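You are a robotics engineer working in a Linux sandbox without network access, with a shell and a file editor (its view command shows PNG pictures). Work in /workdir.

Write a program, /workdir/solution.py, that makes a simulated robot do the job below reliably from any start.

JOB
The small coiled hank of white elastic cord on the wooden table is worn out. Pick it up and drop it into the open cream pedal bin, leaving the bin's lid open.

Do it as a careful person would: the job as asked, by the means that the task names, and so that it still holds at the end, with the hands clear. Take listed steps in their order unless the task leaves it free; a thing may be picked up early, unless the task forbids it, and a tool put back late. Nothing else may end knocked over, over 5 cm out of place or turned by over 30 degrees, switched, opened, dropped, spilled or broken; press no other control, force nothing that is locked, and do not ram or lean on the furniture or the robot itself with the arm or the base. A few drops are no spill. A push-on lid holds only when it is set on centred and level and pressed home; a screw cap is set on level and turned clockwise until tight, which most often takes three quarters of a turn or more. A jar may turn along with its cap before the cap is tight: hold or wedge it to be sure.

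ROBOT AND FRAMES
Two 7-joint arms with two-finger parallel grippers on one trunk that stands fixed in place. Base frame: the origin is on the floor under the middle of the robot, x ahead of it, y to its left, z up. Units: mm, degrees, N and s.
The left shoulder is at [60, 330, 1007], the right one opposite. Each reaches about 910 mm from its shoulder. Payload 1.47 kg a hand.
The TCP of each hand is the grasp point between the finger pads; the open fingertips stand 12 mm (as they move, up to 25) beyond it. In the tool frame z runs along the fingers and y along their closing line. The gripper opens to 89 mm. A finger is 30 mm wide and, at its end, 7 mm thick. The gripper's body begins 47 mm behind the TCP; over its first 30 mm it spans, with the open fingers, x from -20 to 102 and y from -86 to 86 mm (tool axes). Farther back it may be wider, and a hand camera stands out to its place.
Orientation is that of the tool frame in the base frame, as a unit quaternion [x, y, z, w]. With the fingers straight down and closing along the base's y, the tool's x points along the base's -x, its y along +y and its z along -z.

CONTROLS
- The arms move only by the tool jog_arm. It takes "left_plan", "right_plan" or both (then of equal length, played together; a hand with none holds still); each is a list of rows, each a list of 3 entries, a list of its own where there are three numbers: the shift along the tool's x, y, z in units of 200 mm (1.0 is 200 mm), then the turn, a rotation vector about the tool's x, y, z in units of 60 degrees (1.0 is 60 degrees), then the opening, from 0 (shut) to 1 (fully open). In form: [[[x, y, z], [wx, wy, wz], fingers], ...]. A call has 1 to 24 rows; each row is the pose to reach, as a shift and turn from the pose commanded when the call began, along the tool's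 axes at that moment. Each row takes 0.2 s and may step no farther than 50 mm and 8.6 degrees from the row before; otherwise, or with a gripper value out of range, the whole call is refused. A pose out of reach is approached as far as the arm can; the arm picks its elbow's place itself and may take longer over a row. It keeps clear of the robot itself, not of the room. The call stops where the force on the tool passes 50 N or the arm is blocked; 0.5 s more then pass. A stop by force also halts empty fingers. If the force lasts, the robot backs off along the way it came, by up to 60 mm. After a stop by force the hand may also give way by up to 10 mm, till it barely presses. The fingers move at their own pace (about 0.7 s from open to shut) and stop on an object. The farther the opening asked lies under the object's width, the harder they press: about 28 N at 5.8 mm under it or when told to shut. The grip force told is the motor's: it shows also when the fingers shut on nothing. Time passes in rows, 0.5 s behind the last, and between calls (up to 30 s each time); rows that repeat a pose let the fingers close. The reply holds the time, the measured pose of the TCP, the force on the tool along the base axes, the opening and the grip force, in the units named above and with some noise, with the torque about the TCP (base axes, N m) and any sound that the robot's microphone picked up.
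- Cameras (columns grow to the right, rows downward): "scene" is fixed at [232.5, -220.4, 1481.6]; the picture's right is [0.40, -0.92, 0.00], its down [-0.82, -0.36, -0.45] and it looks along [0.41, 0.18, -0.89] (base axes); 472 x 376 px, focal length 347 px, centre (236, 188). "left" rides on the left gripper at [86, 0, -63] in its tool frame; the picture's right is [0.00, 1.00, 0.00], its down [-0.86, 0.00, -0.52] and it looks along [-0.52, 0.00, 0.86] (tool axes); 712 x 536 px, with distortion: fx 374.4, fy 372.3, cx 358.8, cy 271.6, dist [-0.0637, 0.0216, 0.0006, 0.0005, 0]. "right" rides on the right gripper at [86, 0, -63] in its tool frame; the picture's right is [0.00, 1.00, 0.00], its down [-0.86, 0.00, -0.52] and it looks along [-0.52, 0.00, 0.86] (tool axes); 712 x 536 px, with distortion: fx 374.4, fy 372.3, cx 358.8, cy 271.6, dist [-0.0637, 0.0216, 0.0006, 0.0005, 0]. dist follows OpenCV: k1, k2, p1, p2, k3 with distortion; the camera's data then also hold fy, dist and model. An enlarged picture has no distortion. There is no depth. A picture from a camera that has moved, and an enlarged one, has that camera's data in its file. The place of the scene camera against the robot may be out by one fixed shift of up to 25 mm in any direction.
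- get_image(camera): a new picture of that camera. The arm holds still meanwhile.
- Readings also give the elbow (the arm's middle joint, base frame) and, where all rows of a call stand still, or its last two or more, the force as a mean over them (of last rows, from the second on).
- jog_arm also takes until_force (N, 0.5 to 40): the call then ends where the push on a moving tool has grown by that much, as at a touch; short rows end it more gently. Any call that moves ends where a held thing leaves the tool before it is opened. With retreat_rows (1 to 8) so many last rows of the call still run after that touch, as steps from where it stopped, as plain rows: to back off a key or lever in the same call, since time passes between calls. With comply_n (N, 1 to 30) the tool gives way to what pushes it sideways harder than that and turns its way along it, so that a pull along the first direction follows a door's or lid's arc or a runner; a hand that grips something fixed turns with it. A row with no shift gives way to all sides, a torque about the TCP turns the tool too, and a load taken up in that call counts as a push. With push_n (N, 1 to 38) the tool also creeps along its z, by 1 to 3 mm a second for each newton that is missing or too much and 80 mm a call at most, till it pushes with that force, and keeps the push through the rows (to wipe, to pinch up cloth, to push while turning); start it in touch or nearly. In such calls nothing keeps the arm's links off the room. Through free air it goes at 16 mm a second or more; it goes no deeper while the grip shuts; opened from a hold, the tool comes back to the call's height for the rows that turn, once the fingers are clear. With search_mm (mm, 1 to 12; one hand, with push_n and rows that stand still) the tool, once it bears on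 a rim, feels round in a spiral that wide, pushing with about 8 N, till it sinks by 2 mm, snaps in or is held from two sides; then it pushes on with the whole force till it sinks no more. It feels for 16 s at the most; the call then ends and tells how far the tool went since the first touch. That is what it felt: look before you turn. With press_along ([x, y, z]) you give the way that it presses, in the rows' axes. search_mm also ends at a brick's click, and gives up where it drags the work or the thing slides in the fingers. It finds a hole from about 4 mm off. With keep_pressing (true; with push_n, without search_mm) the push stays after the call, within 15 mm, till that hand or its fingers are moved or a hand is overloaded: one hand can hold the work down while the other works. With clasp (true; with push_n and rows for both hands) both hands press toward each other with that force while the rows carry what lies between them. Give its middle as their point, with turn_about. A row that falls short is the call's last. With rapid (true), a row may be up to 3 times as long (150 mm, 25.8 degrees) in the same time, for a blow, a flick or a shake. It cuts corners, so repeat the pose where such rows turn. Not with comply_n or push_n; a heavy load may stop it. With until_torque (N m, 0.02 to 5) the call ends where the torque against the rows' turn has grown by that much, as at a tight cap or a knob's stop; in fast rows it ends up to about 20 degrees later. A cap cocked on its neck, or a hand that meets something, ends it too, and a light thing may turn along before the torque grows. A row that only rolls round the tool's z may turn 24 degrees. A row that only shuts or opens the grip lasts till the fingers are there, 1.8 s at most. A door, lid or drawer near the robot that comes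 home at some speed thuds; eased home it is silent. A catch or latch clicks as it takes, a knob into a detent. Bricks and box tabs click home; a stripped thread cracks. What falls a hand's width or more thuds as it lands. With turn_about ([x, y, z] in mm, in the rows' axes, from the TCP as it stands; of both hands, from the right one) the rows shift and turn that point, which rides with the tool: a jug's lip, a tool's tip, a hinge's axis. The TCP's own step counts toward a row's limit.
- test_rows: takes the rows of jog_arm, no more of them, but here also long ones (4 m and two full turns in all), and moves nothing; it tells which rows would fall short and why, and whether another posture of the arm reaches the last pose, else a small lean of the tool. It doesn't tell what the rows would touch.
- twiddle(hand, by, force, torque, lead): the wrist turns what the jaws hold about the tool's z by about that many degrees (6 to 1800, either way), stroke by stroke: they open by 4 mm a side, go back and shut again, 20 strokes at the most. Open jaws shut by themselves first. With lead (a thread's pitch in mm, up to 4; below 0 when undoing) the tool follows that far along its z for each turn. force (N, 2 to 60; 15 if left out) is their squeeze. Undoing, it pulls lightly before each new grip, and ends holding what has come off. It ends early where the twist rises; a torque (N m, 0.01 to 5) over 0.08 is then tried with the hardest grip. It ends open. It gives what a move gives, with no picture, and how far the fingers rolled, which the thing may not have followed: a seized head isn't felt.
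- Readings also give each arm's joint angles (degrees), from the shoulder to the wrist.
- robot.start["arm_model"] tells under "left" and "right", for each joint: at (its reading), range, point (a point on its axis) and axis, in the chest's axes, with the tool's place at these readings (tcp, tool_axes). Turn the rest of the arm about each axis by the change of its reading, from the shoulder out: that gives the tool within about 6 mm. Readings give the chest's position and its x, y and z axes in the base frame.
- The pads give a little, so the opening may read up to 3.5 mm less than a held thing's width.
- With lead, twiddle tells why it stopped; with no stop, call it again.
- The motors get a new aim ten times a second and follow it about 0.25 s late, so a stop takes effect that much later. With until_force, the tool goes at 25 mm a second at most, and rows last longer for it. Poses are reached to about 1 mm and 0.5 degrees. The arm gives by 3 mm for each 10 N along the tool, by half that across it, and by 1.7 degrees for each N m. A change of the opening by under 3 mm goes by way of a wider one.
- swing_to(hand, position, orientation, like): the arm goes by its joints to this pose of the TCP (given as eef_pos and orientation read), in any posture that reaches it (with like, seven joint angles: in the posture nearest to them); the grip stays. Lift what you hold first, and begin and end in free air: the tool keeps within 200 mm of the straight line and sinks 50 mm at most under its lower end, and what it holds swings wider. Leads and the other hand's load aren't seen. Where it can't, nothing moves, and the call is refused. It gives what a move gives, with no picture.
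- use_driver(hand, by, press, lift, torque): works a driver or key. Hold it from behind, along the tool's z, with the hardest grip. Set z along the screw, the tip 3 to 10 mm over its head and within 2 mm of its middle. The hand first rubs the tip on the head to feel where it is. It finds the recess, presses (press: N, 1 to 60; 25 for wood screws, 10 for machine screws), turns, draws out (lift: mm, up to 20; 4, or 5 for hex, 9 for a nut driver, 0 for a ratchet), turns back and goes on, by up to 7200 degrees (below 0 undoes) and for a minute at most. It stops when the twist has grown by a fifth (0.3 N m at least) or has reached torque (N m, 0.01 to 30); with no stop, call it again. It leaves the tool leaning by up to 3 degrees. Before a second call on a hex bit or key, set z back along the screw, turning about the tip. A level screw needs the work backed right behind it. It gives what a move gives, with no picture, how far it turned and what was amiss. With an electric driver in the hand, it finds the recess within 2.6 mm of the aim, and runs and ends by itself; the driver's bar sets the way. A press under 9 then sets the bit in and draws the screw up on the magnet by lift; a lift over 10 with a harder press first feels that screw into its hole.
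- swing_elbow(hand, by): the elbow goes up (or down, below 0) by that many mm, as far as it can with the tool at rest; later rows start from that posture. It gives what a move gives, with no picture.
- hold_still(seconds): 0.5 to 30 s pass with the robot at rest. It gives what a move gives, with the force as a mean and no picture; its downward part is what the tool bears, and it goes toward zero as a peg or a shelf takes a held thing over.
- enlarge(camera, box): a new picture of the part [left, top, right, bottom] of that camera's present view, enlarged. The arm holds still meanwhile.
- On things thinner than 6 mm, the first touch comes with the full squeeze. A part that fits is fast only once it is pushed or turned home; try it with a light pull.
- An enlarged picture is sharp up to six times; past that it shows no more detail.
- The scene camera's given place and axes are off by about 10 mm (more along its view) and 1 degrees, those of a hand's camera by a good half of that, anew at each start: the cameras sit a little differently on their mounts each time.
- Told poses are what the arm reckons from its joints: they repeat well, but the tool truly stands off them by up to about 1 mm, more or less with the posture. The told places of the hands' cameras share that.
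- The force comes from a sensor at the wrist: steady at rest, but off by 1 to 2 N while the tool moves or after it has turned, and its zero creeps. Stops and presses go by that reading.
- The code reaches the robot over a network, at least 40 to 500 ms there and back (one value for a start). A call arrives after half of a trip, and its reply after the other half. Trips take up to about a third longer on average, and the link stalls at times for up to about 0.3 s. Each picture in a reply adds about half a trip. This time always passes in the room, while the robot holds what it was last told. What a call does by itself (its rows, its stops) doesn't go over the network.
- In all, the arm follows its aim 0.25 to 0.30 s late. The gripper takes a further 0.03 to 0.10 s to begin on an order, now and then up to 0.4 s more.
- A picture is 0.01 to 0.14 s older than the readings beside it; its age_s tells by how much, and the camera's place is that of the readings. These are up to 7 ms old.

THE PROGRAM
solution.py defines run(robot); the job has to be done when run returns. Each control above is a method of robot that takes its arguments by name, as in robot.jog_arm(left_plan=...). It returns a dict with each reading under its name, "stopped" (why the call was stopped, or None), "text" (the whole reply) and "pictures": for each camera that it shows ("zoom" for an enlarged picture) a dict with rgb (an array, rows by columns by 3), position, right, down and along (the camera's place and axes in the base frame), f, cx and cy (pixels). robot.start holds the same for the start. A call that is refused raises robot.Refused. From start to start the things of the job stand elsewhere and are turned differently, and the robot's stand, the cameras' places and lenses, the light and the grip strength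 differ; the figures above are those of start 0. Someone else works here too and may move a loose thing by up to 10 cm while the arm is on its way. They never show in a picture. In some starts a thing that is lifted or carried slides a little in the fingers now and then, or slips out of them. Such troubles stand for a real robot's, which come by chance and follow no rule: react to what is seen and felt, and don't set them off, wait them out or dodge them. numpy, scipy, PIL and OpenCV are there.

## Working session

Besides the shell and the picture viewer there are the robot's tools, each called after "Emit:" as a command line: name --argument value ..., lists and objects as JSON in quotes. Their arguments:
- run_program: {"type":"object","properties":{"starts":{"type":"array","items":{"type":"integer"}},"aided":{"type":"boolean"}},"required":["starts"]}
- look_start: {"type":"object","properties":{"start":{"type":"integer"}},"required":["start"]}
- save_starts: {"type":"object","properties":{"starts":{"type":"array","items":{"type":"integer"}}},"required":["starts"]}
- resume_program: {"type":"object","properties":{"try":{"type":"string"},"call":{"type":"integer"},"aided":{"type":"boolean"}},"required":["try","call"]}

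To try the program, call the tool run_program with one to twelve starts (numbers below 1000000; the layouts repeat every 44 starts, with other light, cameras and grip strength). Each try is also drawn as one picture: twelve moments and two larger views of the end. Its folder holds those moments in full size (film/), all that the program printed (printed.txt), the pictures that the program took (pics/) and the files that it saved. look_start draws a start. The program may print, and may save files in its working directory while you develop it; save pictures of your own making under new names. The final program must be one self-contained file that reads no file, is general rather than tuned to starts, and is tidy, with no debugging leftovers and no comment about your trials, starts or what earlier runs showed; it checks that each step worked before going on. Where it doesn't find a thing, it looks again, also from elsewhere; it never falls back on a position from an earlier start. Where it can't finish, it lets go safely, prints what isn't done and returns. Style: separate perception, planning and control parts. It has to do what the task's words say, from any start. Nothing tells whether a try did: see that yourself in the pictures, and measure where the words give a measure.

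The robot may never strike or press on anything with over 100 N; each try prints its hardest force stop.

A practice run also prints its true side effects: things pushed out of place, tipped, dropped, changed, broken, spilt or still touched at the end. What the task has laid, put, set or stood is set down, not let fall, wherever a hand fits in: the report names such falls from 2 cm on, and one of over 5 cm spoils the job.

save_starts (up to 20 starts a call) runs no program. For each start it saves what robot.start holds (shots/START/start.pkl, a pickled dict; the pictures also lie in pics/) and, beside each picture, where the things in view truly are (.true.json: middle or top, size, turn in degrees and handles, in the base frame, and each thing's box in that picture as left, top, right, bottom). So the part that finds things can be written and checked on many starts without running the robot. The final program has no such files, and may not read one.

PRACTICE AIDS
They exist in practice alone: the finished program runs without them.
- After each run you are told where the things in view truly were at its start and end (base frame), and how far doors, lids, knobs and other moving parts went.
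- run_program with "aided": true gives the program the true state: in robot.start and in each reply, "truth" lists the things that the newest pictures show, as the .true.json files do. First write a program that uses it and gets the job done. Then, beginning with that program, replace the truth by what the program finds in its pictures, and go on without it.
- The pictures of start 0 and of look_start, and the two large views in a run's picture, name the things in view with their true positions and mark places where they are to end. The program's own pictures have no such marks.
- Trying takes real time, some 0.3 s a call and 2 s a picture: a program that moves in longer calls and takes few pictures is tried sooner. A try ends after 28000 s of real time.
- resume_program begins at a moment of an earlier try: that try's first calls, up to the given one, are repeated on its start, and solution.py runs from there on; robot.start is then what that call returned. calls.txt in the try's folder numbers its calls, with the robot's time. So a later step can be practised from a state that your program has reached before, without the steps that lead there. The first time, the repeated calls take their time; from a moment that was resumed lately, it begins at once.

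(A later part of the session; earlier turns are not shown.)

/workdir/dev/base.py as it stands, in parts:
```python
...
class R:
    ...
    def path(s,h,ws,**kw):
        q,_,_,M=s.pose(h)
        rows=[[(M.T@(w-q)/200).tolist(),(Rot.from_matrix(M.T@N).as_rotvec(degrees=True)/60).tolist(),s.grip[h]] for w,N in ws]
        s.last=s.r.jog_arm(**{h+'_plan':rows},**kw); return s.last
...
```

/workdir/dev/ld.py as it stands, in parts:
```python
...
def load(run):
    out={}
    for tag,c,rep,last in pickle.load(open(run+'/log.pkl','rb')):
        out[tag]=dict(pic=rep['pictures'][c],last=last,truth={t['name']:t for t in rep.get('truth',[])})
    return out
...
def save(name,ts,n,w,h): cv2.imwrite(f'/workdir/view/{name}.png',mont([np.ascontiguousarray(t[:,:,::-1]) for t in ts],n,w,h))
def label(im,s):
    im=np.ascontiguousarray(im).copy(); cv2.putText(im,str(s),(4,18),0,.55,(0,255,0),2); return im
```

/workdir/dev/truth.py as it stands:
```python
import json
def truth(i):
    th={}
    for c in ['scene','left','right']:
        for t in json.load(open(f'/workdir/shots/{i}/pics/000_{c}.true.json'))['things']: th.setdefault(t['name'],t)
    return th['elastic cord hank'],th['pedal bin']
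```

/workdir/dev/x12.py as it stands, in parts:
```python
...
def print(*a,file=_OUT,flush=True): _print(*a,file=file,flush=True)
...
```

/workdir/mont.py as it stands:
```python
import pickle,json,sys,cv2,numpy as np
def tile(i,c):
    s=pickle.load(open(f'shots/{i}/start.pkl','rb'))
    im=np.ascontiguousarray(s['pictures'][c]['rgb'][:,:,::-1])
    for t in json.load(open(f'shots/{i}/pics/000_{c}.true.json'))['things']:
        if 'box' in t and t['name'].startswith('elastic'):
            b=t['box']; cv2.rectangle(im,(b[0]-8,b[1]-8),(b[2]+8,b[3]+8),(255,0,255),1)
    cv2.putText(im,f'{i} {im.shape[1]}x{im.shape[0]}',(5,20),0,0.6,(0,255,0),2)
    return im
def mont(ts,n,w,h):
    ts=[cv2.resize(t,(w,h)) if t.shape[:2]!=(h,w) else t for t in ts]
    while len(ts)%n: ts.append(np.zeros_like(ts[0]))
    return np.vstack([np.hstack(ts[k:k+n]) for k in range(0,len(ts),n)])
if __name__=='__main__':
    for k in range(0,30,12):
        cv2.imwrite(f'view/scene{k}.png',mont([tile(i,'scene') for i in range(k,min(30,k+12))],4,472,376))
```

```bash
cd /workdir && cat src/e_terrain.py src/p_plan.py; cat dev/lib.py
```

```text
def hank_on_ground(view, points, around):
    """The hank in a view from above, at the height that the surface points give to the ground round it, or None."""
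    hank = find_hank(view, around, 400)
    if hank is None:
        return None
    points = points[(span(points, hank.centre) < 100) & (np.abs(points[:, 2] - around[2]) < 80)]
    heights = points[span(points, hank.centre) < 40, 2]
    if len(heights) < 100:
        return None
    hank = find_hank(view, at_height(hank.centre, np.median(heights) + HANK_THICKNESS / 2), 60)
    return hank and replace(hank, surroundings=points)


def table_plane(points, height):
    """Slopes and offset of the bare table top near this height, or None if the points show too little of it."""
    flat = points[np.abs(points[:, 2] - height) < 30][::7]
    if len(flat) < 4000:
        return None
    terms = np.c_[flat[:, :2], np.ones(len(flat))]
    errors = flat[:, 2] - np.percentile(flat[:, 2], 25)
    for tolerance in (5, 4, 3, 3, 2):
        close = np.abs(errors) < tolerance
        plane = np.linalg.lstsq(terms[close], flat[close, 2], rcond=None)[0]
        errors = flat[:, 2] - terms @ plane
    return plane


def table_level(points, hank):
    """Height of the bare table top at the hank, which may lie higher, on something else."""
    plane = table_plane(points, hank.ground)
    return hank.ground if plane is None else float(hank.centre[:2] @ plane[:2] + plane[2])


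def levelled(points, table_height):
    """The points, set so that the table top is level and at this height if they show enough of it."""
    plane = table_plane(points, table_height)
    return points if plane is None else points + (table_height - points[:, :2] @ plane[:2] - plane[2])[:, None] * UP


class Terrain:
    """A height map of the room in front of the robot; everything counts as solid down to the floor."""
    CELL = 10.0
    CORNER = np.array([0.0, -1000.0])
    SHAPE = (140, 200)
    OWN_TRUNK = 210.0  # what lies behind this x is the robot itself
    BRINK = 100.0  # a hank that slips nearer than this to the table's edge may bounce off it

    def __init__(self, clouds, bin_, table_height):
        self.bin, self.tight_spot = bin_, None
        self.cells = np.stack([*(np.indices(self.SHAPE) * self.CELL + self.CORNER[:, None, None]),
                               np.full(self.SHAPE, table_height)], -1)
        self.top = np.zeros(self.SHAPE)
        self.bare = np.zeros(self.SHAPE, bool)
        for points in clouds:
            self._add(levelled(points[points[:, 0] > self.OWN_TRUNK], table_height), table_height)
        self.table = self._convex_part(np.abs(self.top - table_height) < 25)
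        self.top[self.table] = np.maximum(self.top[self.table], table_height)
        self.bare = ndimage.binary_closing(self.bare, iterations=3) & self.table & (self.top < table_height + 8)
        for edge in (bin_.rim, bin_.lid_edge):
            np.maximum.at(self.top, self.index(edge), edge[:, 2])
        self._sphere_floors = {}

    def index(self, points):
        cells = np.round((np.asarray(points)[..., :2] - self.CORNER) / self.CELL).astype(int)
        return tuple(np.clip(cells[..., axis], 0, self.SHAPE[axis] - 1) for axis in (0, 1))

    def _add(self, points, table_height):
        """Enter one cloud, apart from the bin, whose shape is known."""
        points = points[(span(points, self.bin.centre) > 220) | (points[:, 2] > LID_LEVEL + BIN_RADIUS + 50)]
        cell = np.ravel_multi_index(self.index(points), self.SHAPE)
        order = np.lexsort((-points[:, 2], cell))
        cells, first, count = np.unique(cell[order], return_index=True, return_counts=True)
        cells, tops = cells[count > 8], points[order[first[count > 8] + 8], 2]
        self.top.flat[cells] = np.maximum(self.top.flat[cells], tops)
        self.bare.flat[cells] |= np.abs(tops - table_height) < 5

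    def _convex_part(self, mask):
        labels, count = ndimage.label(ndimage.binary_opening(mask))
        hull = np.zeros(self.SHAPE, np.uint8)
        if count:
            largest = labels == 1 + np.bincount(labels.ravel())[1:].argmax()
            cv2.fillConvexPoly(hull, cv2.convexHull(cv2.findNonZero(largest.astype(np.uint8))), 1)
        return hull > 0

    def _lowest_centres(self, radius):
        if radius not in self._sphere_floors:
            reach = int(radius / self.CELL)
            squares = radius ** 2 - (self.CELL ** 2 * (np.indices((2 * reach + 1,) * 2) - reach) ** 2).sum(0)
            self._sphere_floors[radius] = ndimage.grey_dilation(self.top, footprint=squares > 0,
                                                                structure=np.sqrt(np.abs(squares)))
        return self._sphere_floors[radius]

    def clears(self, centres, radius):
        """Which spheres of this radius stay off everything; round the tight spot they give up most of their margin."""
        cells, heights = self.index(centres), centres[..., 2]
        clear = heights > self._lowest_centres(radius)[cells]
        if self.tight_spot is not None:
            clear |= (span(centres, self.tight_spot) < 100) & (heights > self._lowest_centres(radius - 15)[cells])
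        return clear

    def depth_in(self, region):
        return ndimage.distance_transform_edt(region) * self.CELL

    def slip_risk(self):
        """How bad it is if the hank slips above each cell: harmless on bare table or in the bin, worst on the floor."""
        risk = np.interp(self.depth_in(self.table), (10, 50, self.BRINK), (1.0, 0.35, 0.06))
        risk += 0.15 * (self.table & ~self.bare)
        return np.where(span(self.cells, self.bin.centre) < BIN_RADIUS - 30, 0.06, risk)


# ------------------------------------------------------------------------------------------------ planning

WRIST_BEHIND_TIP = 272.0
WRIST_OFFSET = 76.0  # of the wrist joint from the tool's axis
WRIST_REACH = (230.0, 647.0)  # from the shoulder
MOST_TWIST = 125.0  # of the heading against the arm's own direction

# Spheres round the hand, with a margin: middle from the fingertips along the tool's axes, and radius.
FINGER_SPHERE = ((0, 0, -25), 35)
HAND_SPHERES = [((0, 30, -75), 40), ((0, -30, -75), 40), ((86, 0, -91), 55), ((50, 0, -125), 55),
                ((0, 0, -135), 65), ((0, 0, -205), 85), ((0, 0, -WRIST_BEHIND_TIP), 85)]
# Round wrist and forearm: middle from the wrist joint toward the shoulder and outward, and radius.
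WRIST_SPHERES = [(0, 0, 90), (0, 55, 80), (80, 55, 75), (80, 0, 85), (160, 25, 90), (240, 0, 90)]

HEADINGS, TILTS = np.meshgrid(np.arange(-204, 205, 6.0), np.arange(0, 56, 5.0), indexing="ij")
TURN_COSTS = 0.004 * np.hypot(*(np.indices((3, 3)) - 1))
# How poorly the hank sits between the pads, by the angle of their closing line from the tail's normal.
SEAT_COSTS = np.array([(-90, 3.4), (-75, 4.2), (-60, 4.2), (-44, 2.6), (-28, 1.0), (-12, 0.15), (0, 0.0), (12, 0.3),
                       (30, 1.3), (45, 2.6), (58, 2.1), (76, 2.1), (90, 3.4)])
# How far behind the hank's outermost points the lowest corner of the pads is set, by their tilt.
CORNER_LEADS = np.array([(0, 12.0), (5, 7.0), (15, 3.5), (30, 1.5), (55, -1.0)])
NEVER = 1e6
STRIDE = 44.0
GROUND_CLEARANCE = 1.5  # of the fingertips before they feel for the ground
CARRY_HEIGHT = 45.0  # and while they carry
LOWEST_RELEASE = BIN_HEIGHT + 35
ABOVE_LID = LID_LEVEL + BIN_RADIUS + 40
RELAY_COST = 0.3  # small, for only a good hold should leave the table
LOOK_HEIGHT = 1075.0  # of the fingertips, above all that stands in the room

WORK_MIDDLE, WORK_RADIUS = np.array([650.0, 0.0, 0.0]), 800.0
SEARCH_PLACES = [np.array([x, y, 0.0]) for y in (150, -250, 550) for x in (750, 450)]


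@dataclass
class Plan:
    """Poses from above the hank to where it is let go: over the bin or, for a relay, above a spot on the table."""
    hand: str
    poses: list
    cost: float
    next_hand: str = None  # the hand that takes over after a relay
    crossing: tuple = None  # which of the poses is the last halt over the table, and which the first over the bin


def unit(vectors):
    return vectors / np.linalg.norm(vectors, axis=-1, keepdims=True)


def wrist_joint(hand, pose):
    """Its place, and the direction along its axis in which the forearm bulges."""
    along = pose.axes[..., 2]
    behind = pose.tip - WRIST_BEHIND_TIP * along
    axis = unit(np.cross(along, SHOULDERS[hand] - behind))
    return behind + WRIST_OFFSET * np.cross(axis, along), SIDES[hand] * axis


def stretch(hand, pose):
    return np.linalg.norm(wrist_joint(hand, pose)[0] - SHOULDERS[hand], axis=-1)


def in_reach(hand, pose, spare=0.0):
    length, twist = stretch(hand, pose), np.abs(pose.heading - bearing(SHOULDERS[hand], pose.tip))
    return (length > WRIST_REACH[0]) & (length < WRIST_REACH[1] - spare) & (twist < MOST_TWIST)


def in_the_clear(hand, pose, terrain, touching=False):
    """Whether hand and forearm stay off the room; `touching` leaves the fingers out."""
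    axes, (wrist, outward) = pose.axes, wrist_joint(hand, pose)
    inward = unit(SHOULDERS[hand] - wrist)
    spheres = [(pose.tip + axes @ middle, radius) for middle, radius in HAND_SPHERES + [FINGER_SPHERE] * (not touching)]
    spheres += [(wrist + back * inward + aside * outward, radius) for back, aside, radius in WRIST_SPHERES]
    return np.all([terrain.clears(centres, radius) for centres, radius in spheres], axis=0)


def strides(*corners):
    """Points along straight legs between the corners, at most one stride apart."""
    points = [corners[0]]
    for a, b in zip(corners, corners[1:]):
        points += list(np.linspace(a, b, int(np.ceil(np.linalg.norm(b - a) / STRIDE - 1e-6)) + 1)[1:])
    return points


def paced(poses, stride):
    """The poses after the first, filled in so that no step is longer than the stride or turns too far."""
    steps = []
    for a, b in zip(poses, poses[1:]):
        length, turn = np.linalg.norm(b.frame.origin - a.frame.origin), np.hypot(b.heading - a.heading, b.tilt - a.tilt)
        for share in np.linspace(0, 1, int(max(length / stride, turn / 7.9)) + 2)[1:]:
            steps.append(Pose(a.tip + share * (b.tip - a.tip), a.heading + share * (b.heading - a.heading),
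                              a.tilt + share * (b.tilt - a.tilt)))
    return steps


def cost_off(heading, tilt):
    """A cost for every orientation that grows with its difference from the given one."""
    return np.hypot(HEADINGS - heading, TILTS - tilt)


class Course:
    """The cheapest way to turn the tool while its tip passes through given points, in reach and in the clear.

    `end_costs[i]` is the cost of ending at point i in each orientation, `wait_costs[i]` that of turning there.
    """

    def __init__(self, hand, tips, terrain, end_costs, wait_costs):
        self.tips, self.end_costs, self.wait_costs = tips, end_costs, wait_costs
        self.costs = [np.full(HEADINGS.shape, NEVER)] * (len(tips) + 1)
        for i in reversed(range(len(tips))):
            poses = Pose(tips[i], HEADINGS, TILTS)
            barred = NEVER * ~(in_reach(hand, poses) & in_the_clear(hand, poses, terrain))
            cost, last = np.maximum(np.minimum(end_costs[i], self._after_turn(self.costs[i + 1])), barred), None
            while not np.array_equal(cost, last):
                cost, last = np.maximum(np.minimum(cost, self._after_turn(cost) + wait_costs[i]), barred), cost
            self.costs[i] = cost

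    @staticmethod
    def _after_turn(cost):
        return ndimage.grey_erosion(cost, structure=-TURN_COSTS, mode="constant", cval=NEVER)

    def best(self, start_costs):
        """The poses and the cost of the cheapest course, or (None, NEVER)."""
        totals = start_costs + self.costs[0]
        if totals.min() >= NEVER:
            return None, NEVER
        i, (row, column), poses = 0, np.unravel_index(totals.argmin(), totals.shape), []
        while True:
            poses.append(Pose(self.tips[i], HEADINGS[row, column], TILTS[row, column]))
            if np.broadcast_to(self.end_costs[i], totals.shape)[row, column] <= self.costs[i][row, column]:
                return poses, float(totals.min())
            options = np.array([np.pad(cost, 1, constant_values=NEVER)[row:row + 3, column:column + 3] + TURN_COSTS
                                for cost in (self.costs[i] + self.wait_costs[i], self.costs[i + 1])])
            advance, down, right = np.unravel_index(options.argmin(), options.shape)
            i, row, column = i + advance, row + down - 1, column + right - 1


def plan_travel(hand, start, goal, terrain):
    """Poses that take the hand from one pose to another, going up and down at the lower end as steeply as it can."""
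    low, high = sorted((start.tip, goal.tip), key=lambda tip: tip[2])
    for share in (0.7, 0.35, 0.0):
        tips = strides(start.tip, low + share * (high[2] - low[2]) * UP, goal.tip)
        end_costs = [NEVER] * (len(tips) - 1) + [cost_off(goal.heading, goal.tilt)]
        course = Course(hand, tips, terrain, end_costs, [0.02] * len(tips))
        poses, cost = course.best(cost_off(start.heading, start.tilt))
        if cost < 25:
            return poses[1:-1] + [goal]
    return None


def way_back(poses, here):
    """The poses that were passed on the way here, last first."""
    marks = np.array([pose.frame.carry((100, 0, 0)) for pose in [here, *poses]])  # off the axis, so that turns count
    nearest = np.linalg.norm(marks[1:] - marks[0], axis=1).argmin()
    return poses[nearest::-1]


def nearest_hand(place):
    return min(SHOULDERS, key=lambda hand: span(SHOULDERS[hand], place))


def parking_pose(hand):
    return Pose(np.array([330.0, 600.0 * SIDES[hand], LOOK_HEIGHT]), 45.0 * SIDES[hand], 0.0)


def overhead_pose(hand, target):
    """A pose from which the hand camera looks straight down, as nearly above the target as the arm reaches."""
    heading = bearing(SHOULDERS[hand], target)
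    distances = np.arange(max(span(SHOULDERS[hand], target) - 50, 340), 250, -10)
    tips = (at_height(SHOULDERS[hand] + distance * level(heading), LOOK_HEIGHT) for distance in distances)
    return next(pose for pose in (Pose(tip, heading, 30.0) for tip in tips) if in_reach(hand, pose, spare=44))


def stereo_poses(hand, target):
    pose = overhead_pose(hand, target)
    return [replace(pose, tip=pose.tip + aside * level(pose.heading + 90)) for aside in (30, -30)]


def plan_rise(hand, start, terrain):
    """Poses up to the look height: round what is known to stand there, else straight up and within reach."""
    way = terrain and plan_travel(hand, start, overhead_pose(hand, start.tip), terrain)
    shoulder = SHOULDERS[hand]
    top = shoulder + min(span(shoulder, start.tip), 480) * level(bearing(shoulder, start.tip))
    return way or [replace(start, tip=at_height(top, LOOK_HEIGHT))]


def grasp_pose(hank, heading, tilt):
    """The pose just clear of the ground in which the lowest parts of the pads face the hank's outermost points."""
    ahead, across = level(heading), level(heading + 90)
    outline = hank.outline - hank.centre
    along, depth = ahead @ outline.T, across @ outline.T
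    middle = (depth.max(-1) + depth.min(-1)) / 2
    weights = [np.exp(side * depth / 0.7) for side in (1, -1)]
    contact = sum((weight * along).sum(-1) / weight.sum(-1) for weight in weights) / 2
    corner = contact - np.interp(tilt, *CORNER_LEADS.T)
    pose = Pose(at_height(hank.centre, hank.ground + GROUND_CLEARANCE), heading, tilt)
    offset = middle[..., None] * across + corner[..., None] * ahead + FINGER_WIDTH / 2 * pose.axes[..., 0]
    return replace(pose, tip=pose.tip + offset)


def footing_cost(poses, hank, terrain):
    """How badly the ends of the open fingers would stand on something beside the hank, or off the table."""
    ends = np.array([poses.tip + poses.axes @ (x, y, 0) for x in np.linspace(-18, 18, 7) for y in (-38, -26, 26, 38)])
    steps = np.interp(hank.relief(ends), (4.5, 8, 100), (0, 13, 105))  # low relief is noise; steps get a margin
    overlap = (steps - (ends[..., 2] - hank.ground).clip(min=0)).max(0)
    return 0.4 * overlap.clip(0, 15) + 0.3 * (terrain.top[terrain.index(ends)] < hank.ground - 20).mean(0)


def grasp_costs(hand, hank, terrain, missed=()):
    """For each orientation: how poorly the pads would hold the hank, NEVER where the hand can't get there."""
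    poses = grasp_pose(hank, HEADINGS, TILTS)
    off_tail = wrap(hank.side * (HEADINGS + 90 - hank.yaw) - TAIL_NORMAL, 180)
    costs = np.interp(off_tail, *SEAT_COSTS.T) + footing_cost(poses, hank, terrain)
    costs += 0.7 * (TILTS / 30) ** 2 + np.abs(HEADINGS - bearing(SHOULDERS[hand], hank.centre)) / 500
    for miss in missed:
        costs += (np.abs(wrap(HEADINGS - miss.heading, 180)) < 9) + 0.3 * (np.abs(TILTS - miss.tilt) < 8)
    costs += np.interp(stretch(hand, poses) - WRIST_REACH[1], (-10, 0), (0, 0.5))
    return np.where(in_reach(hand, poses) & in_the_clear(hand, poses, terrain, touching=True), costs, NEVER)


def safest_turning_point(start, goal, terrain, last_leg_cost):
    """The point well on the table to carry the hank through so that a slip on the way does the least harm."""
    risk = terrain.slip_risk()
    options = np.vstack([terrain.cells[terrain.depth_in(terrain.table) >= terrain.BRINK], start])
    shares = np.linspace(0, 1, 30)[:, None, None]
    totals = sum(risk[terrain.index(end + shares * (options - end))].mean(0) * span(options, end)
                 for end in (start, goal))
    return at_height(options[(totals + last_leg_cost * span(options, goal)).argmin()], start[2])


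def routes_to_bin(start, terrain):
    """Ways to the bin: last halt, end of the level run, arrival above the mouth, and a cost. Low arrivals are best."""
    centre = terrain.bin.centre
    halts = [(safest_turning_point(start, centre, terrain, 0.6), 0.0)] * bool(terrain.table[terrain.index(start)])
    for halt, halt_cost in halts + [(start, 0.5)]:
        for drop in [centre, *(centre + 45 * level(np.arange(0, 360, 60.0)))]:
            above = at_height(drop, start[2])
            knee = halt + (above - halt) * min(3 * STRIDE / span(above, halt), 0.55)
            for share in (0.0, 0.5, 1.0):
                arrival = at_height(drop, ABOVE_LID + share * (start[2] - ABOVE_LID))
                yield halt, knee, arrival, halt_cost + span(drop, centre) / 150 + 0.4 * share


def plan_drop(hand, start, start_costs, terrain):
    """The best way from `start` to a low release over the bin's mouth."""
    risk, best = terrain.slip_risk(), None
    for halt, knee, arrival, route_cost in sorted(routes_to_bin(start, terrain), key=lambda route: route[-1]):
        if best and best.cost < route_cost + start_costs.min():
            break
        tips = strides(start, halt, knee, arrival, at_height(arrival, LOWEST_RELEASE))
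        fall_costs = np.interp([tip[2] for tip in tips], (LOWEST_RELEASE, 500, 600, 800), (0, 0.6, 2.5, 8))
        end_costs = [cost + TILTS / 400 if span(tip, arrival) < 1 else NEVER for tip, cost in zip(tips, fall_costs)]
        wait_costs = [0.01 + 0.2 * risk[terrain.index(tip)] + 0.03 * (not terrain.table[terrain.index(tip)])
                      for tip in tips]
        poses, cost = Course(hand, tips, terrain, end_costs, wait_costs).best(start_costs)
        if poses and not (best and best.cost < cost + route_cost):
            at_halt, at_bin = (np.flatnonzero([span(pose.tip, end) < 1 for pose in poses]) for end in (halt, arrival))
            best = Plan(hand, poses, cost + route_cost, crossing=(at_halt[-1], at_bin[0]))
    return best


def plan_relay(hank, start, grasps, terrain):
    """The best way to lay the hank on bare table, where a hand that gets low at the bin can take it well."""
    hand = min(grasps, key=lambda name: grasps[name].min())
    room, margin = terrain.depth_in(terrain.bare), terrain.depth_in(terrain.table)
    spots, cramped = terrain.cells[room > 50], ((90 - room).clip(0) + 3 * (terrain.BRINK - margin).clip(0))[room > 50]
    if grasps[hand].min() >= NEVER or not len(spots):
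        return None
    first = np.unravel_index(grasps[hand].argmin(), HEADINGS.shape)
    start_costs = np.where(grasps[hand] == grasps[hand][first], 0, NEVER)
    plans = []
    for taker, shoulder in SHOULDERS.items():
        spot = spots[(span(spots, shoulder).clip(min=600) + 0.3 * span(spots, terrain.bin.centre) + cramped).argmin()]
        facing = bearing(shoulder, spot)
        moved = Hank(at_height(spot, hank.centre[2]), facing + 90 - hank.side * TAIL_NORMAL, hank.side)
        above = at_height(spot, start[2])
        onward = plan_drop(taker, above, grasp_costs(taker, moved, terrain), terrain)
        askew = np.abs(wrap(hank.yaw + HEADINGS - HEADINGS[first] - moved.yaw, 180))
        tips = strides(start, safest_turning_point(start, above, terrain, 0.01), above)
        end_costs = [NEVER] * (len(tips) - 1) + [askew / 60 + np.abs(TILTS - TILTS[first]) / 10]
        poses, cost = Course(hand, tips, terrain, end_costs, [0.01] * len(tips)).best(start_costs)
        if onward and poses:
            plans.append(Plan(hand, poses, RELAY_COST + cost + onward.cost, taker))
    return min(plans, key=lambda plan: plan.cost, default=None)


def plan_job(hank, terrain, ready_hand, missed, may_relay):
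    """The best plan for the hank as it lies, or None; the hand that is already there is preferred."""
    start = at_height(hank.centre, hank.ground + CARRY_HEIGHT)
    grasps = {hand: grasp_costs(hand, hank, terrain, missed) + 0.15 * (hand != ready_hand) for hand in SHOULDERS}
    plans = [plan_drop(hand, start, costs, terrain) for hand, costs in grasps.items() if costs.min() < NEVER]
    if may_relay and all(plan is None or plan.cost > RELAY_COST for plan in plans):
        plans.append(plan_relay(hank, start, grasps, terrain))
    return min((plan for plan in plans if plan), key=lambda plan: plan.cost, default=None)


from ld import *
import time
for f in sorted(glob.glob('/workdir/src/[0a-q]*.py')): exec(compile(open(f).read(),f,'exec'))
def Tool(last,h): return Frame(np.array(last[h+'_eef_pos']),Rotation.from_quat(last[h+'_orientation']).as_matrix())
def V(d,h=None,shift=(0,0,0)): return View(d['pic'],Tool(d['last'],h) if h else None,d['last'][h+'_finger_gap'] if h else 55,shift)
HK='elastic cord hank'
def draw(T,plan=None,hank=None,s=3):
    c=cv2.applyColorMap(np.interp(T.top,[0,700,740,770,1000],[0,70,100,180,255]).astype(np.uint8),cv2.COLORMAP_TURBO)[:,:,::-1].copy()
    c[T.table&~T.bare]=c[T.table&~T.bare]*.6
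    c=cv2.resize(c,None,fx=s,fy=s,interpolation=cv2.INTER_NEAREST)
    px=lambda p:(int((p[1]-T.CORNER[1]+5)/10*s),int((p[0]-T.CORNER[0]+5)/10*s))
    if plan:
        for p in plan.poses: cv2.line(c,px(p.tip),px(p.tip+level(p.heading)*(15+p.tilt*2)),(255,255,255),1); cv2.circle(c,px(p.tip),2,(255,0,0),-1)
    return np.ascontiguousarray(c[::-1,::-1][20*s:-10*s,15*s:-30*s])
```

```bash
cd /workdir && cat src/a_view.py src/c_hank.py; cat dev/dbg.py
```

```text
# ---------------------------------------------------------------------------------------------- perception

class View:
    """A picture with its camera. A hand camera's view also has the tool's frame, its gap and its mounting error."""

    def __init__(self, picture, tool=None, gap=OPEN_GAP, shift=(0.0, 0.0, 0.0)):
        self.rgb = np.ascontiguousarray(picture["rgb"])
        self.axes = np.array([picture["right"], picture["down"], picture["along"]], float)
        self.frame = Frame(np.array(picture["position"], float), self.axes.T)  # as told
        self.focal = np.array([picture["f"], picture.get("fy", picture["f"])], float)
        self.centre = np.array([picture["cx"], picture["cy"]], float)
        self.dist = np.array(picture.get("dist", np.zeros(5)), float)
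        self.size = np.array(self.rgb.shape[1::-1])
        self.tool, self.gap, self.shift = tool, gap, np.array(shift, float)

    @property
    def origin(self):
        return self.frame.carry(self.shift)

    def project(self, points):
        """Pixels of base-frame points, far outside the picture for those behind or beside the lens."""
        local = (np.asarray(points, float) - self.origin) @ self.axes.T
        depth = np.maximum(local[..., 2], 0.2 * np.hypot(local[..., 0], local[..., 1]) + 1e-6)
        x, y = local[..., 0] / depth, local[..., 1] / depth
        r2 = np.minimum(x * x + y * y, 2)  # the lens model holds only within the picture
        k1, k2, p1, p2, k3 = self.dist
        gain = 1 + r2 * (k1 + r2 * (k2 + r2 * k3))
        u = x * gain + 2 * p1 * x * y + p2 * (r2 + 2 * x * x)
        v = y * gain + 2 * p2 * x * y + p1 * (r2 + 2 * y * y)
        return np.stack([u, v], -1) * self.focal + self.centre

    def sample(self, image, points):
        """Values of an image of this view at a two-dimensional array of base-frame points."""
        return cv2.remap(image, self.project(points).astype(np.float32), None, cv2.INTER_LINEAR,
                         borderMode=cv2.BORDER_REPLICATE)

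    def colours(self, points):
        return self.sample(self.rgb.astype(np.float32), points)

    def shows(self, points, margin=1.5):
        """Which of a two-dimensional array of points lie in the picture and not behind the camera's own hand."""
        mask = np.zeros(self.rgb.shape[:2], np.uint8)
        mask[2:-2, 2:-2] = 255
        if self.tool is not None:
            inner, half = self.gap / 2 - margin, FINGER_WIDTH / 2 + margin
            end = tip_beyond(self.gap) + margin
            section = [(inner, end), (inner + 8 + 2 * margin, end), (inner + 16 + 2 * margin, -6),
                       (inner + 45, -30), (inner, -30)]
            fingers = [[(x, side * y, z) for x in (half, -half) for y, z in section] for side in (1, -1)]
            palm = [(x, y, z) for x in (-20, 22 + margin) for y in (-75, 75) for z in (-44, -60)]
            for part in (*fingers, palm):
                cv2.fillConvexPoly(mask, cv2.convexHull(self.project(self.tool.carry(part)).astype(np.int32)), 0)
        return self.sample(mask, points) == 255


def mounting_error(views):
    """How far a hand camera sits from its told place, along the picture's axes, or None if that isn't clear.

    It is the shift that best lays the outline of the opened fingertips on their dark image in these views.
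    """
    view = views[-1]
    brightest = np.max([np.log(other.rgb.mean(2, dtype=np.float32) + 10) for other in views], axis=0)
    brightest = cv2.GaussianBlur(brightest, (0, 0), 1.0)
    pad, back, front = OPEN_GAP / 2, OPEN_GAP / 2 + 7.5, 12.0
    edges = np.array([((x, pad, TIP_OPEN - 0.5), (0, -1, 0)) for x in np.linspace(-11, 9, 6)]
                     + [((front, y, TIP_OPEN), (0.7, 0, 0.7)) for y in np.linspace(pad + 2.5, back - 1, 6)]
                     + [((front, back, z), (0, 1, 0)) for z in np.linspace(TIP_OPEN - 11, TIP_OPEN - 2, 4)])
    points, outward = np.concatenate([edges, edges * (1, -1, 1)]).transpose(1, 0, 2)
    shift, contrast = np.zeros(3), 0.0
    for reach, step, depth in ((18, 1.2, 1.2), (1.5, 0.25, 0.6)):
        offsets = np.arange(-reach, reach + step / 2, step)
        shifts = shift + np.stack(np.meshgrid(offsets, offsets, offsets), -1).reshape(-1, 3)
        moved = ((shifts - view.shift) @ view.axes)[:, None]
        outside, inside = (view.sample(brightest, view.tool.carry(points + way * outward) - moved)
                           for way in (depth, -depth))
        contrasts = np.minimum(outside - inside, 1.3).mean(1)
        shift, contrast = shifts[contrasts.argmax()], contrasts.max()
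    return shift if contrast > 0.3 else None


def turned(shape, yaw, side):
    return shape[..., :1] * level(yaw) + side * shape[..., 1:] * level(yaw + 90)


@dataclass
class Hank:
    centre: np.ndarray
    yaw: float
    side: int  # 1 the usual way up, -1 turned over
    score: float = 0.0
    surroundings: np.ndarray = None  # surface points round it; None for bare table

    @property
    def outline(self):
        return self.centre + turned(HANK_OUTLINE, self.yaw, self.side)

    @property
    def ground(self):
        return self.centre[2] - HANK_THICKNESS / 2

    def relief(self, places):
        """How far the surface at these places near the hank stands above the ground that it lies on."""
        if self.surroundings is None:
            return np.zeros(places.shape[:-1])
        nearest = cKDTree(self.surroundings[:, :2]).query(places[..., :2], k=15)[1]
        return np.median(self.surroundings[nearest, 2], axis=-1) - self.ground

    def width(self, direction):
        return float(np.ptp(self.outline @ level(direction)))

    def lies_as(self, other, distance):
        return (span(self.centre, other.centre) < distance and self.side == other.side
                and abs(wrap(self.yaw - other.yaw)) < 15)


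def pinkness(colours):
    return np.log(colours.astype(np.float32) + 15) @ np.float32([1, -2, 1])


def pink_spots(view, around, radius, count, least_strength):
    """Places and strengths of spots of the band's size, on the level of `around`, that are pinker than all round."""
    step = max(radius / 400, 0.6)
    grid = level_grid(around, radius, step)
    pink = cv2.GaussianBlur(pinkness(view.colours(grid)), (0, 0), 1.5 / step)
    reach = round(10 / step)
    ring = cv2.circle(np.zeros((2 * reach + 1,) * 2, np.uint8), (reach, reach), reach, 1)
    background = np.maximum(cv2.dilate(pink, ring), np.median(pinkness(view.rgb)))
    strength = (pink - background) * (view.shows(grid) & (span(grid, around) < radius))
    peaks = (strength == ndimage.maximum_filter(strength, 3 * reach)) & (strength > least_strength)
    return sorted(zip(grid[peaks], strength[peaks]), key=lambda spot: -spot[1])[:count]


def fit_hank(view, spot):
    """Best pose of the hank's outline round a pink spot.

    The score is the share of the outline's pattern that colour and texture explain, whatever the hank lies on.
    """
    step, slack = 0.5, 7
    grid = level_grid(spot, 27, step)
    colours = view.colours(grid)
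    log = np.log(cv2.GaussianBlur(colours, (0, 0), 1.2) + 15)
    detail = np.abs(np.log(colours[..., 1] + 15) - log[..., 1])
    features = np.dstack([log, np.sqrt(cv2.GaussianBlur(detail, (0, 0), 1.5))])
    used = (span(grid, spot) > 4.5) & (span(grid, spot) < 27) & view.shows(grid)
    if used.sum() < 4000:
        return Hank(spot, 0.0, 1)
    samples = features[used] - features[used].mean(0)
    spread, directions = np.linalg.eigh(samples.T @ samples / len(samples))
    planes = np.zeros((5, *used.shape), np.float32)
    planes[:4, used] = (samples @ directions / np.sqrt(spread + 2e-5)).T
    planes[4] = used
    middle = len(used) // 2 - slack

    def fit(yaw, side):
        pattern = np.zeros((2 * middle + 1,) * 2, np.float32)
        corners = turned(HANK_OUTLINE - HANK_BAND, yaw, side)[:, :2] / step + middle
        cv2.fillPoly(pattern, [np.round(corners * 16).astype(np.int32)], 1.0, shift=4)
        means = np.array([cv2.matchTemplate(plane, pattern, cv2.TM_CCORR) for plane in planes]) / len(samples)
        scores = (means[:4] ** 2).sum(0) / np.maximum(means[4] * (1 - means[4]), 0.06)
        row, column = np.unravel_index(scores.argmax(), scores.shape)
        band = spot + step * np.array([column - slack, row - slack, 0])
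        return Hank(band - turned(HANK_BAND, yaw, side), yaw, side, float(scores.max()))

    best = max((fit(yaw, side) for yaw in range(0, 360, 12) for side in (1, -1)), key=lambda hank: hank.score)
    return max((fit(best.yaw + turn, best.side) for turn in range(-8, 9, 2)), key=lambda hank: hank.score)


def find_hank(view, around, radius):
    """The hank within `radius` of `around`, lying on that level, or None; a vivid band makes up for a poor outline."""
    fits = [(fit_hank(view, spot), strength) for spot, strength in pink_spots(view, around, radius, 4, 0.07)]
    hanks = [hank for hank, strength in fits if hank.score > (0.37 if strength > 0.36 else 0.55)]
    return max(hanks, key=lambda hank: hank.score, default=None)




# ======================= DEBUG (not part of the final program)
import pickle, time
np.set_printoptions(precision=1, suppress=True, linewidth=200)
_LOG=[]; _TR=open('trace.txt','w')
def _t(*a): print(*a,file=_TR,flush=True)
def _short(v):
    if isinstance(v,Hank): return f'Hank({v.centre} yaw {wrap(v.yaw):.0f} side {v.side} sc {v.score:.2f})'
    if isinstance(v,Pose): return f'Pose({v.tip} {v.heading:.0f} {v.tilt:.0f})'
    if isinstance(v,Plan): return f'Plan({v.hand}>{v.next_hand} cost {v.cost:.2f} n {len(v.poses)} {_short(v.poses[0])}..{_short(v.poses[-1])})'
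    if isinstance(v,Bin): return f'Bin({v.centre} {v.lid_side})'
    if isinstance(v,Arm): return v.hand
    if isinstance(v,(list,tuple)): return '['+', '.join(_short(x) for x in v)+']' if len(v)<4 else f'[{len(v)}: ..{_short(v[-1])}]'
    if isinstance(v,np.ndarray): return str(v) if v.size<8 else f'arr{v.shape}'
    if isinstance(v,(float,np.floating)): return f'{v:.1f}'
    if isinstance(v,(View,Terrain,Job)): return ''
    return str(v)
_D=[0]
def _trace(f,name,pre=False,keep=False):
    def g(*a,**k):
        s=f"{'  '*_D[0]}{name}({', '.join(x for x in map(_short,a) if x)})"
        if pre: _t(s+' ...')
        _D[0]+=1
        try: r=f(*a,**k)
        finally: _D[0]-=1
        _t((f"{'  '*_D[0]}{name}" if pre else s)+' -> '+_short(r))
        if keep: _LOG.append((name,[x.__dict__ if isinstance(x,(Hank,Terrain)) else None for x in a][0:1],None))
        return r
    return g
for _n in ['find_hank','confirm_bin','bin_mouths','plan_job','plan_travel','table_level','band_shows_in','cord_has_come_into']: globals()[_n]=_trace(globals()[_n],_n)
for _n in ['survey','find_bin','look_for_hank','pick_up','set_down','relay','drop','bin_still_there','shows_in_bin']: setattr(Job,_n,_trace(getattr(Job,_n),_n,True))
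for _n in ['follow','dash','touch_down','pinch','holds']: setattr(Arm,_n,_trace(getattr(Arm,_n),_n))
class _Spy:
    def __init__(s,r): s.r=r; s.start=r.start; s.Refused=r.Refused; s.n=0; s.last={k:v for k,v in r.start.items() if k!='pictures'}
    def __getattr__(s,name):
        def call(**k):
            s.n+=1
            try: L=getattr(s.r,name)(**k)
            except s.r.Refused as e: _t('  '*_D[0]+f'#{s.n} {name} REFUSED {e}'); raise
            if name in('get_image','enlarge'):
                _LOG.append((s.n,name,k,L,s.last)); _t('  '*_D[0]+f"#{s.n} {name} {k} "+' '.join(f"T[{t['name'][:3]} {t.get('centre')} {t.get('yaw')}]" for t in L.get('truth',[]) if t['name'][:3] in('ela','ped')))
            else:
                s.last={a:b for a,b in L.items() if a!='pictures'}
                h=s.h=k.get('hand') or ([a[:-5] for a in k if a.endswith('_plan')]+[s.__dict__.get('h','left')])[0]
                ex=[l for l in L['text'].split('\n') if not l.startswith(('left_','right_','chest','time_s')) and 'joints allow' not in l]
                _t('  '*_D[0]+f"#{s.n} t{L['time_s']} {name} {h} n{len(k.get(h+'_plan',[]))} {L[h+'_eef_pos']} ask {k[h+'_plan'][-1][2]*88.9 if h+'_plan' in k else 0:.1f} gap {L[h+'_finger_gap']} gf {L[h+'_grip_force']} F {L[h+'_force']} el {np.round(L[h+'_elbow'])} {(L['stopped'] or '')[:70]} {[e for e in ex if not e.startswith('stopped')] or ''}")
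            return L
        return call
_run=run
def run(robot):
    try: _run(_Spy(robot))
    finally: pickle.dump(_LOG,open('log.pkl','wb'))
_PL=[]; _pj=plan_job
def plan_job(hank,terrain,*a):
    p=_pj(hank,terrain,*a)
    _PL.append(dict(hank=dict(hank.__dict__),terrain={k:v for k,v in terrain.__dict__.items() if k not in('bin','_sphere_floors')},bin=dict(terrain.bin.__dict__),args=[a[0]],poses=p and [dict(q.__dict__) for q in p.poses]))
    pickle.dump(_PL,open('plans.pkl','wb')); return p
```

```bash
cd /workdir && cat dev/ld.py; python - <<'E'
import sys; sys.path.insert(0,'dev')
from lib import *
import pickle
for s in (11,23,67):
    sh=pickle.load(open(glob.glob(f'runs/059_start{s}')[0]+'/shots.pkl','rb'))
    print(s,len(sh),sh[0][1].shape)
    ims=[label(np.ascontiguousarray(r),t) for t,r in sh]
    save(f'flip{s}',ims[:30],5,300,225)
    save(f'flip{s}b',ims[30:],5,300,225)
E
```

```text
import pickle,glob,numpy as np,cv2,sys
sys.path.insert(0,'/workdir'); sys.path.insert(0,'/workdir/dev')
from mont import mont
from truth import truth
np.set_printoptions(precision=1,suppress=True,linewidth=200)
def load(run):
    out={}
    for tag,c,rep,last in pickle.load(open(run+'/log.pkl','rb')):
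        out[tag]=dict(pic=rep['pictures'][c],last=last,truth={t['name']:t for t in rep.get('truth',[])})
    return out
def runs(*ns):
    return sorted(((int(r.split('start')[1]),r) for n in ns for r in glob.glob(f'/workdir/runs/{n:03d}_start*')))
def save(name,ts,n,w,h): cv2.imwrite(f'/workdir/view/{name}.png',mont([np.ascontiguousarray(t[:,:,::-1]) for t in ts],n,w,h))
def label(im,s):
    im=np.ascontiguousarray(im).copy(); cv2.putText(im,str(s),(4,18),0,.55,(0,255,0),2); return im
11 60 (270, 356, 3)
23 60 (270, 356, 3)
67 60 (270, 356, 3)
```

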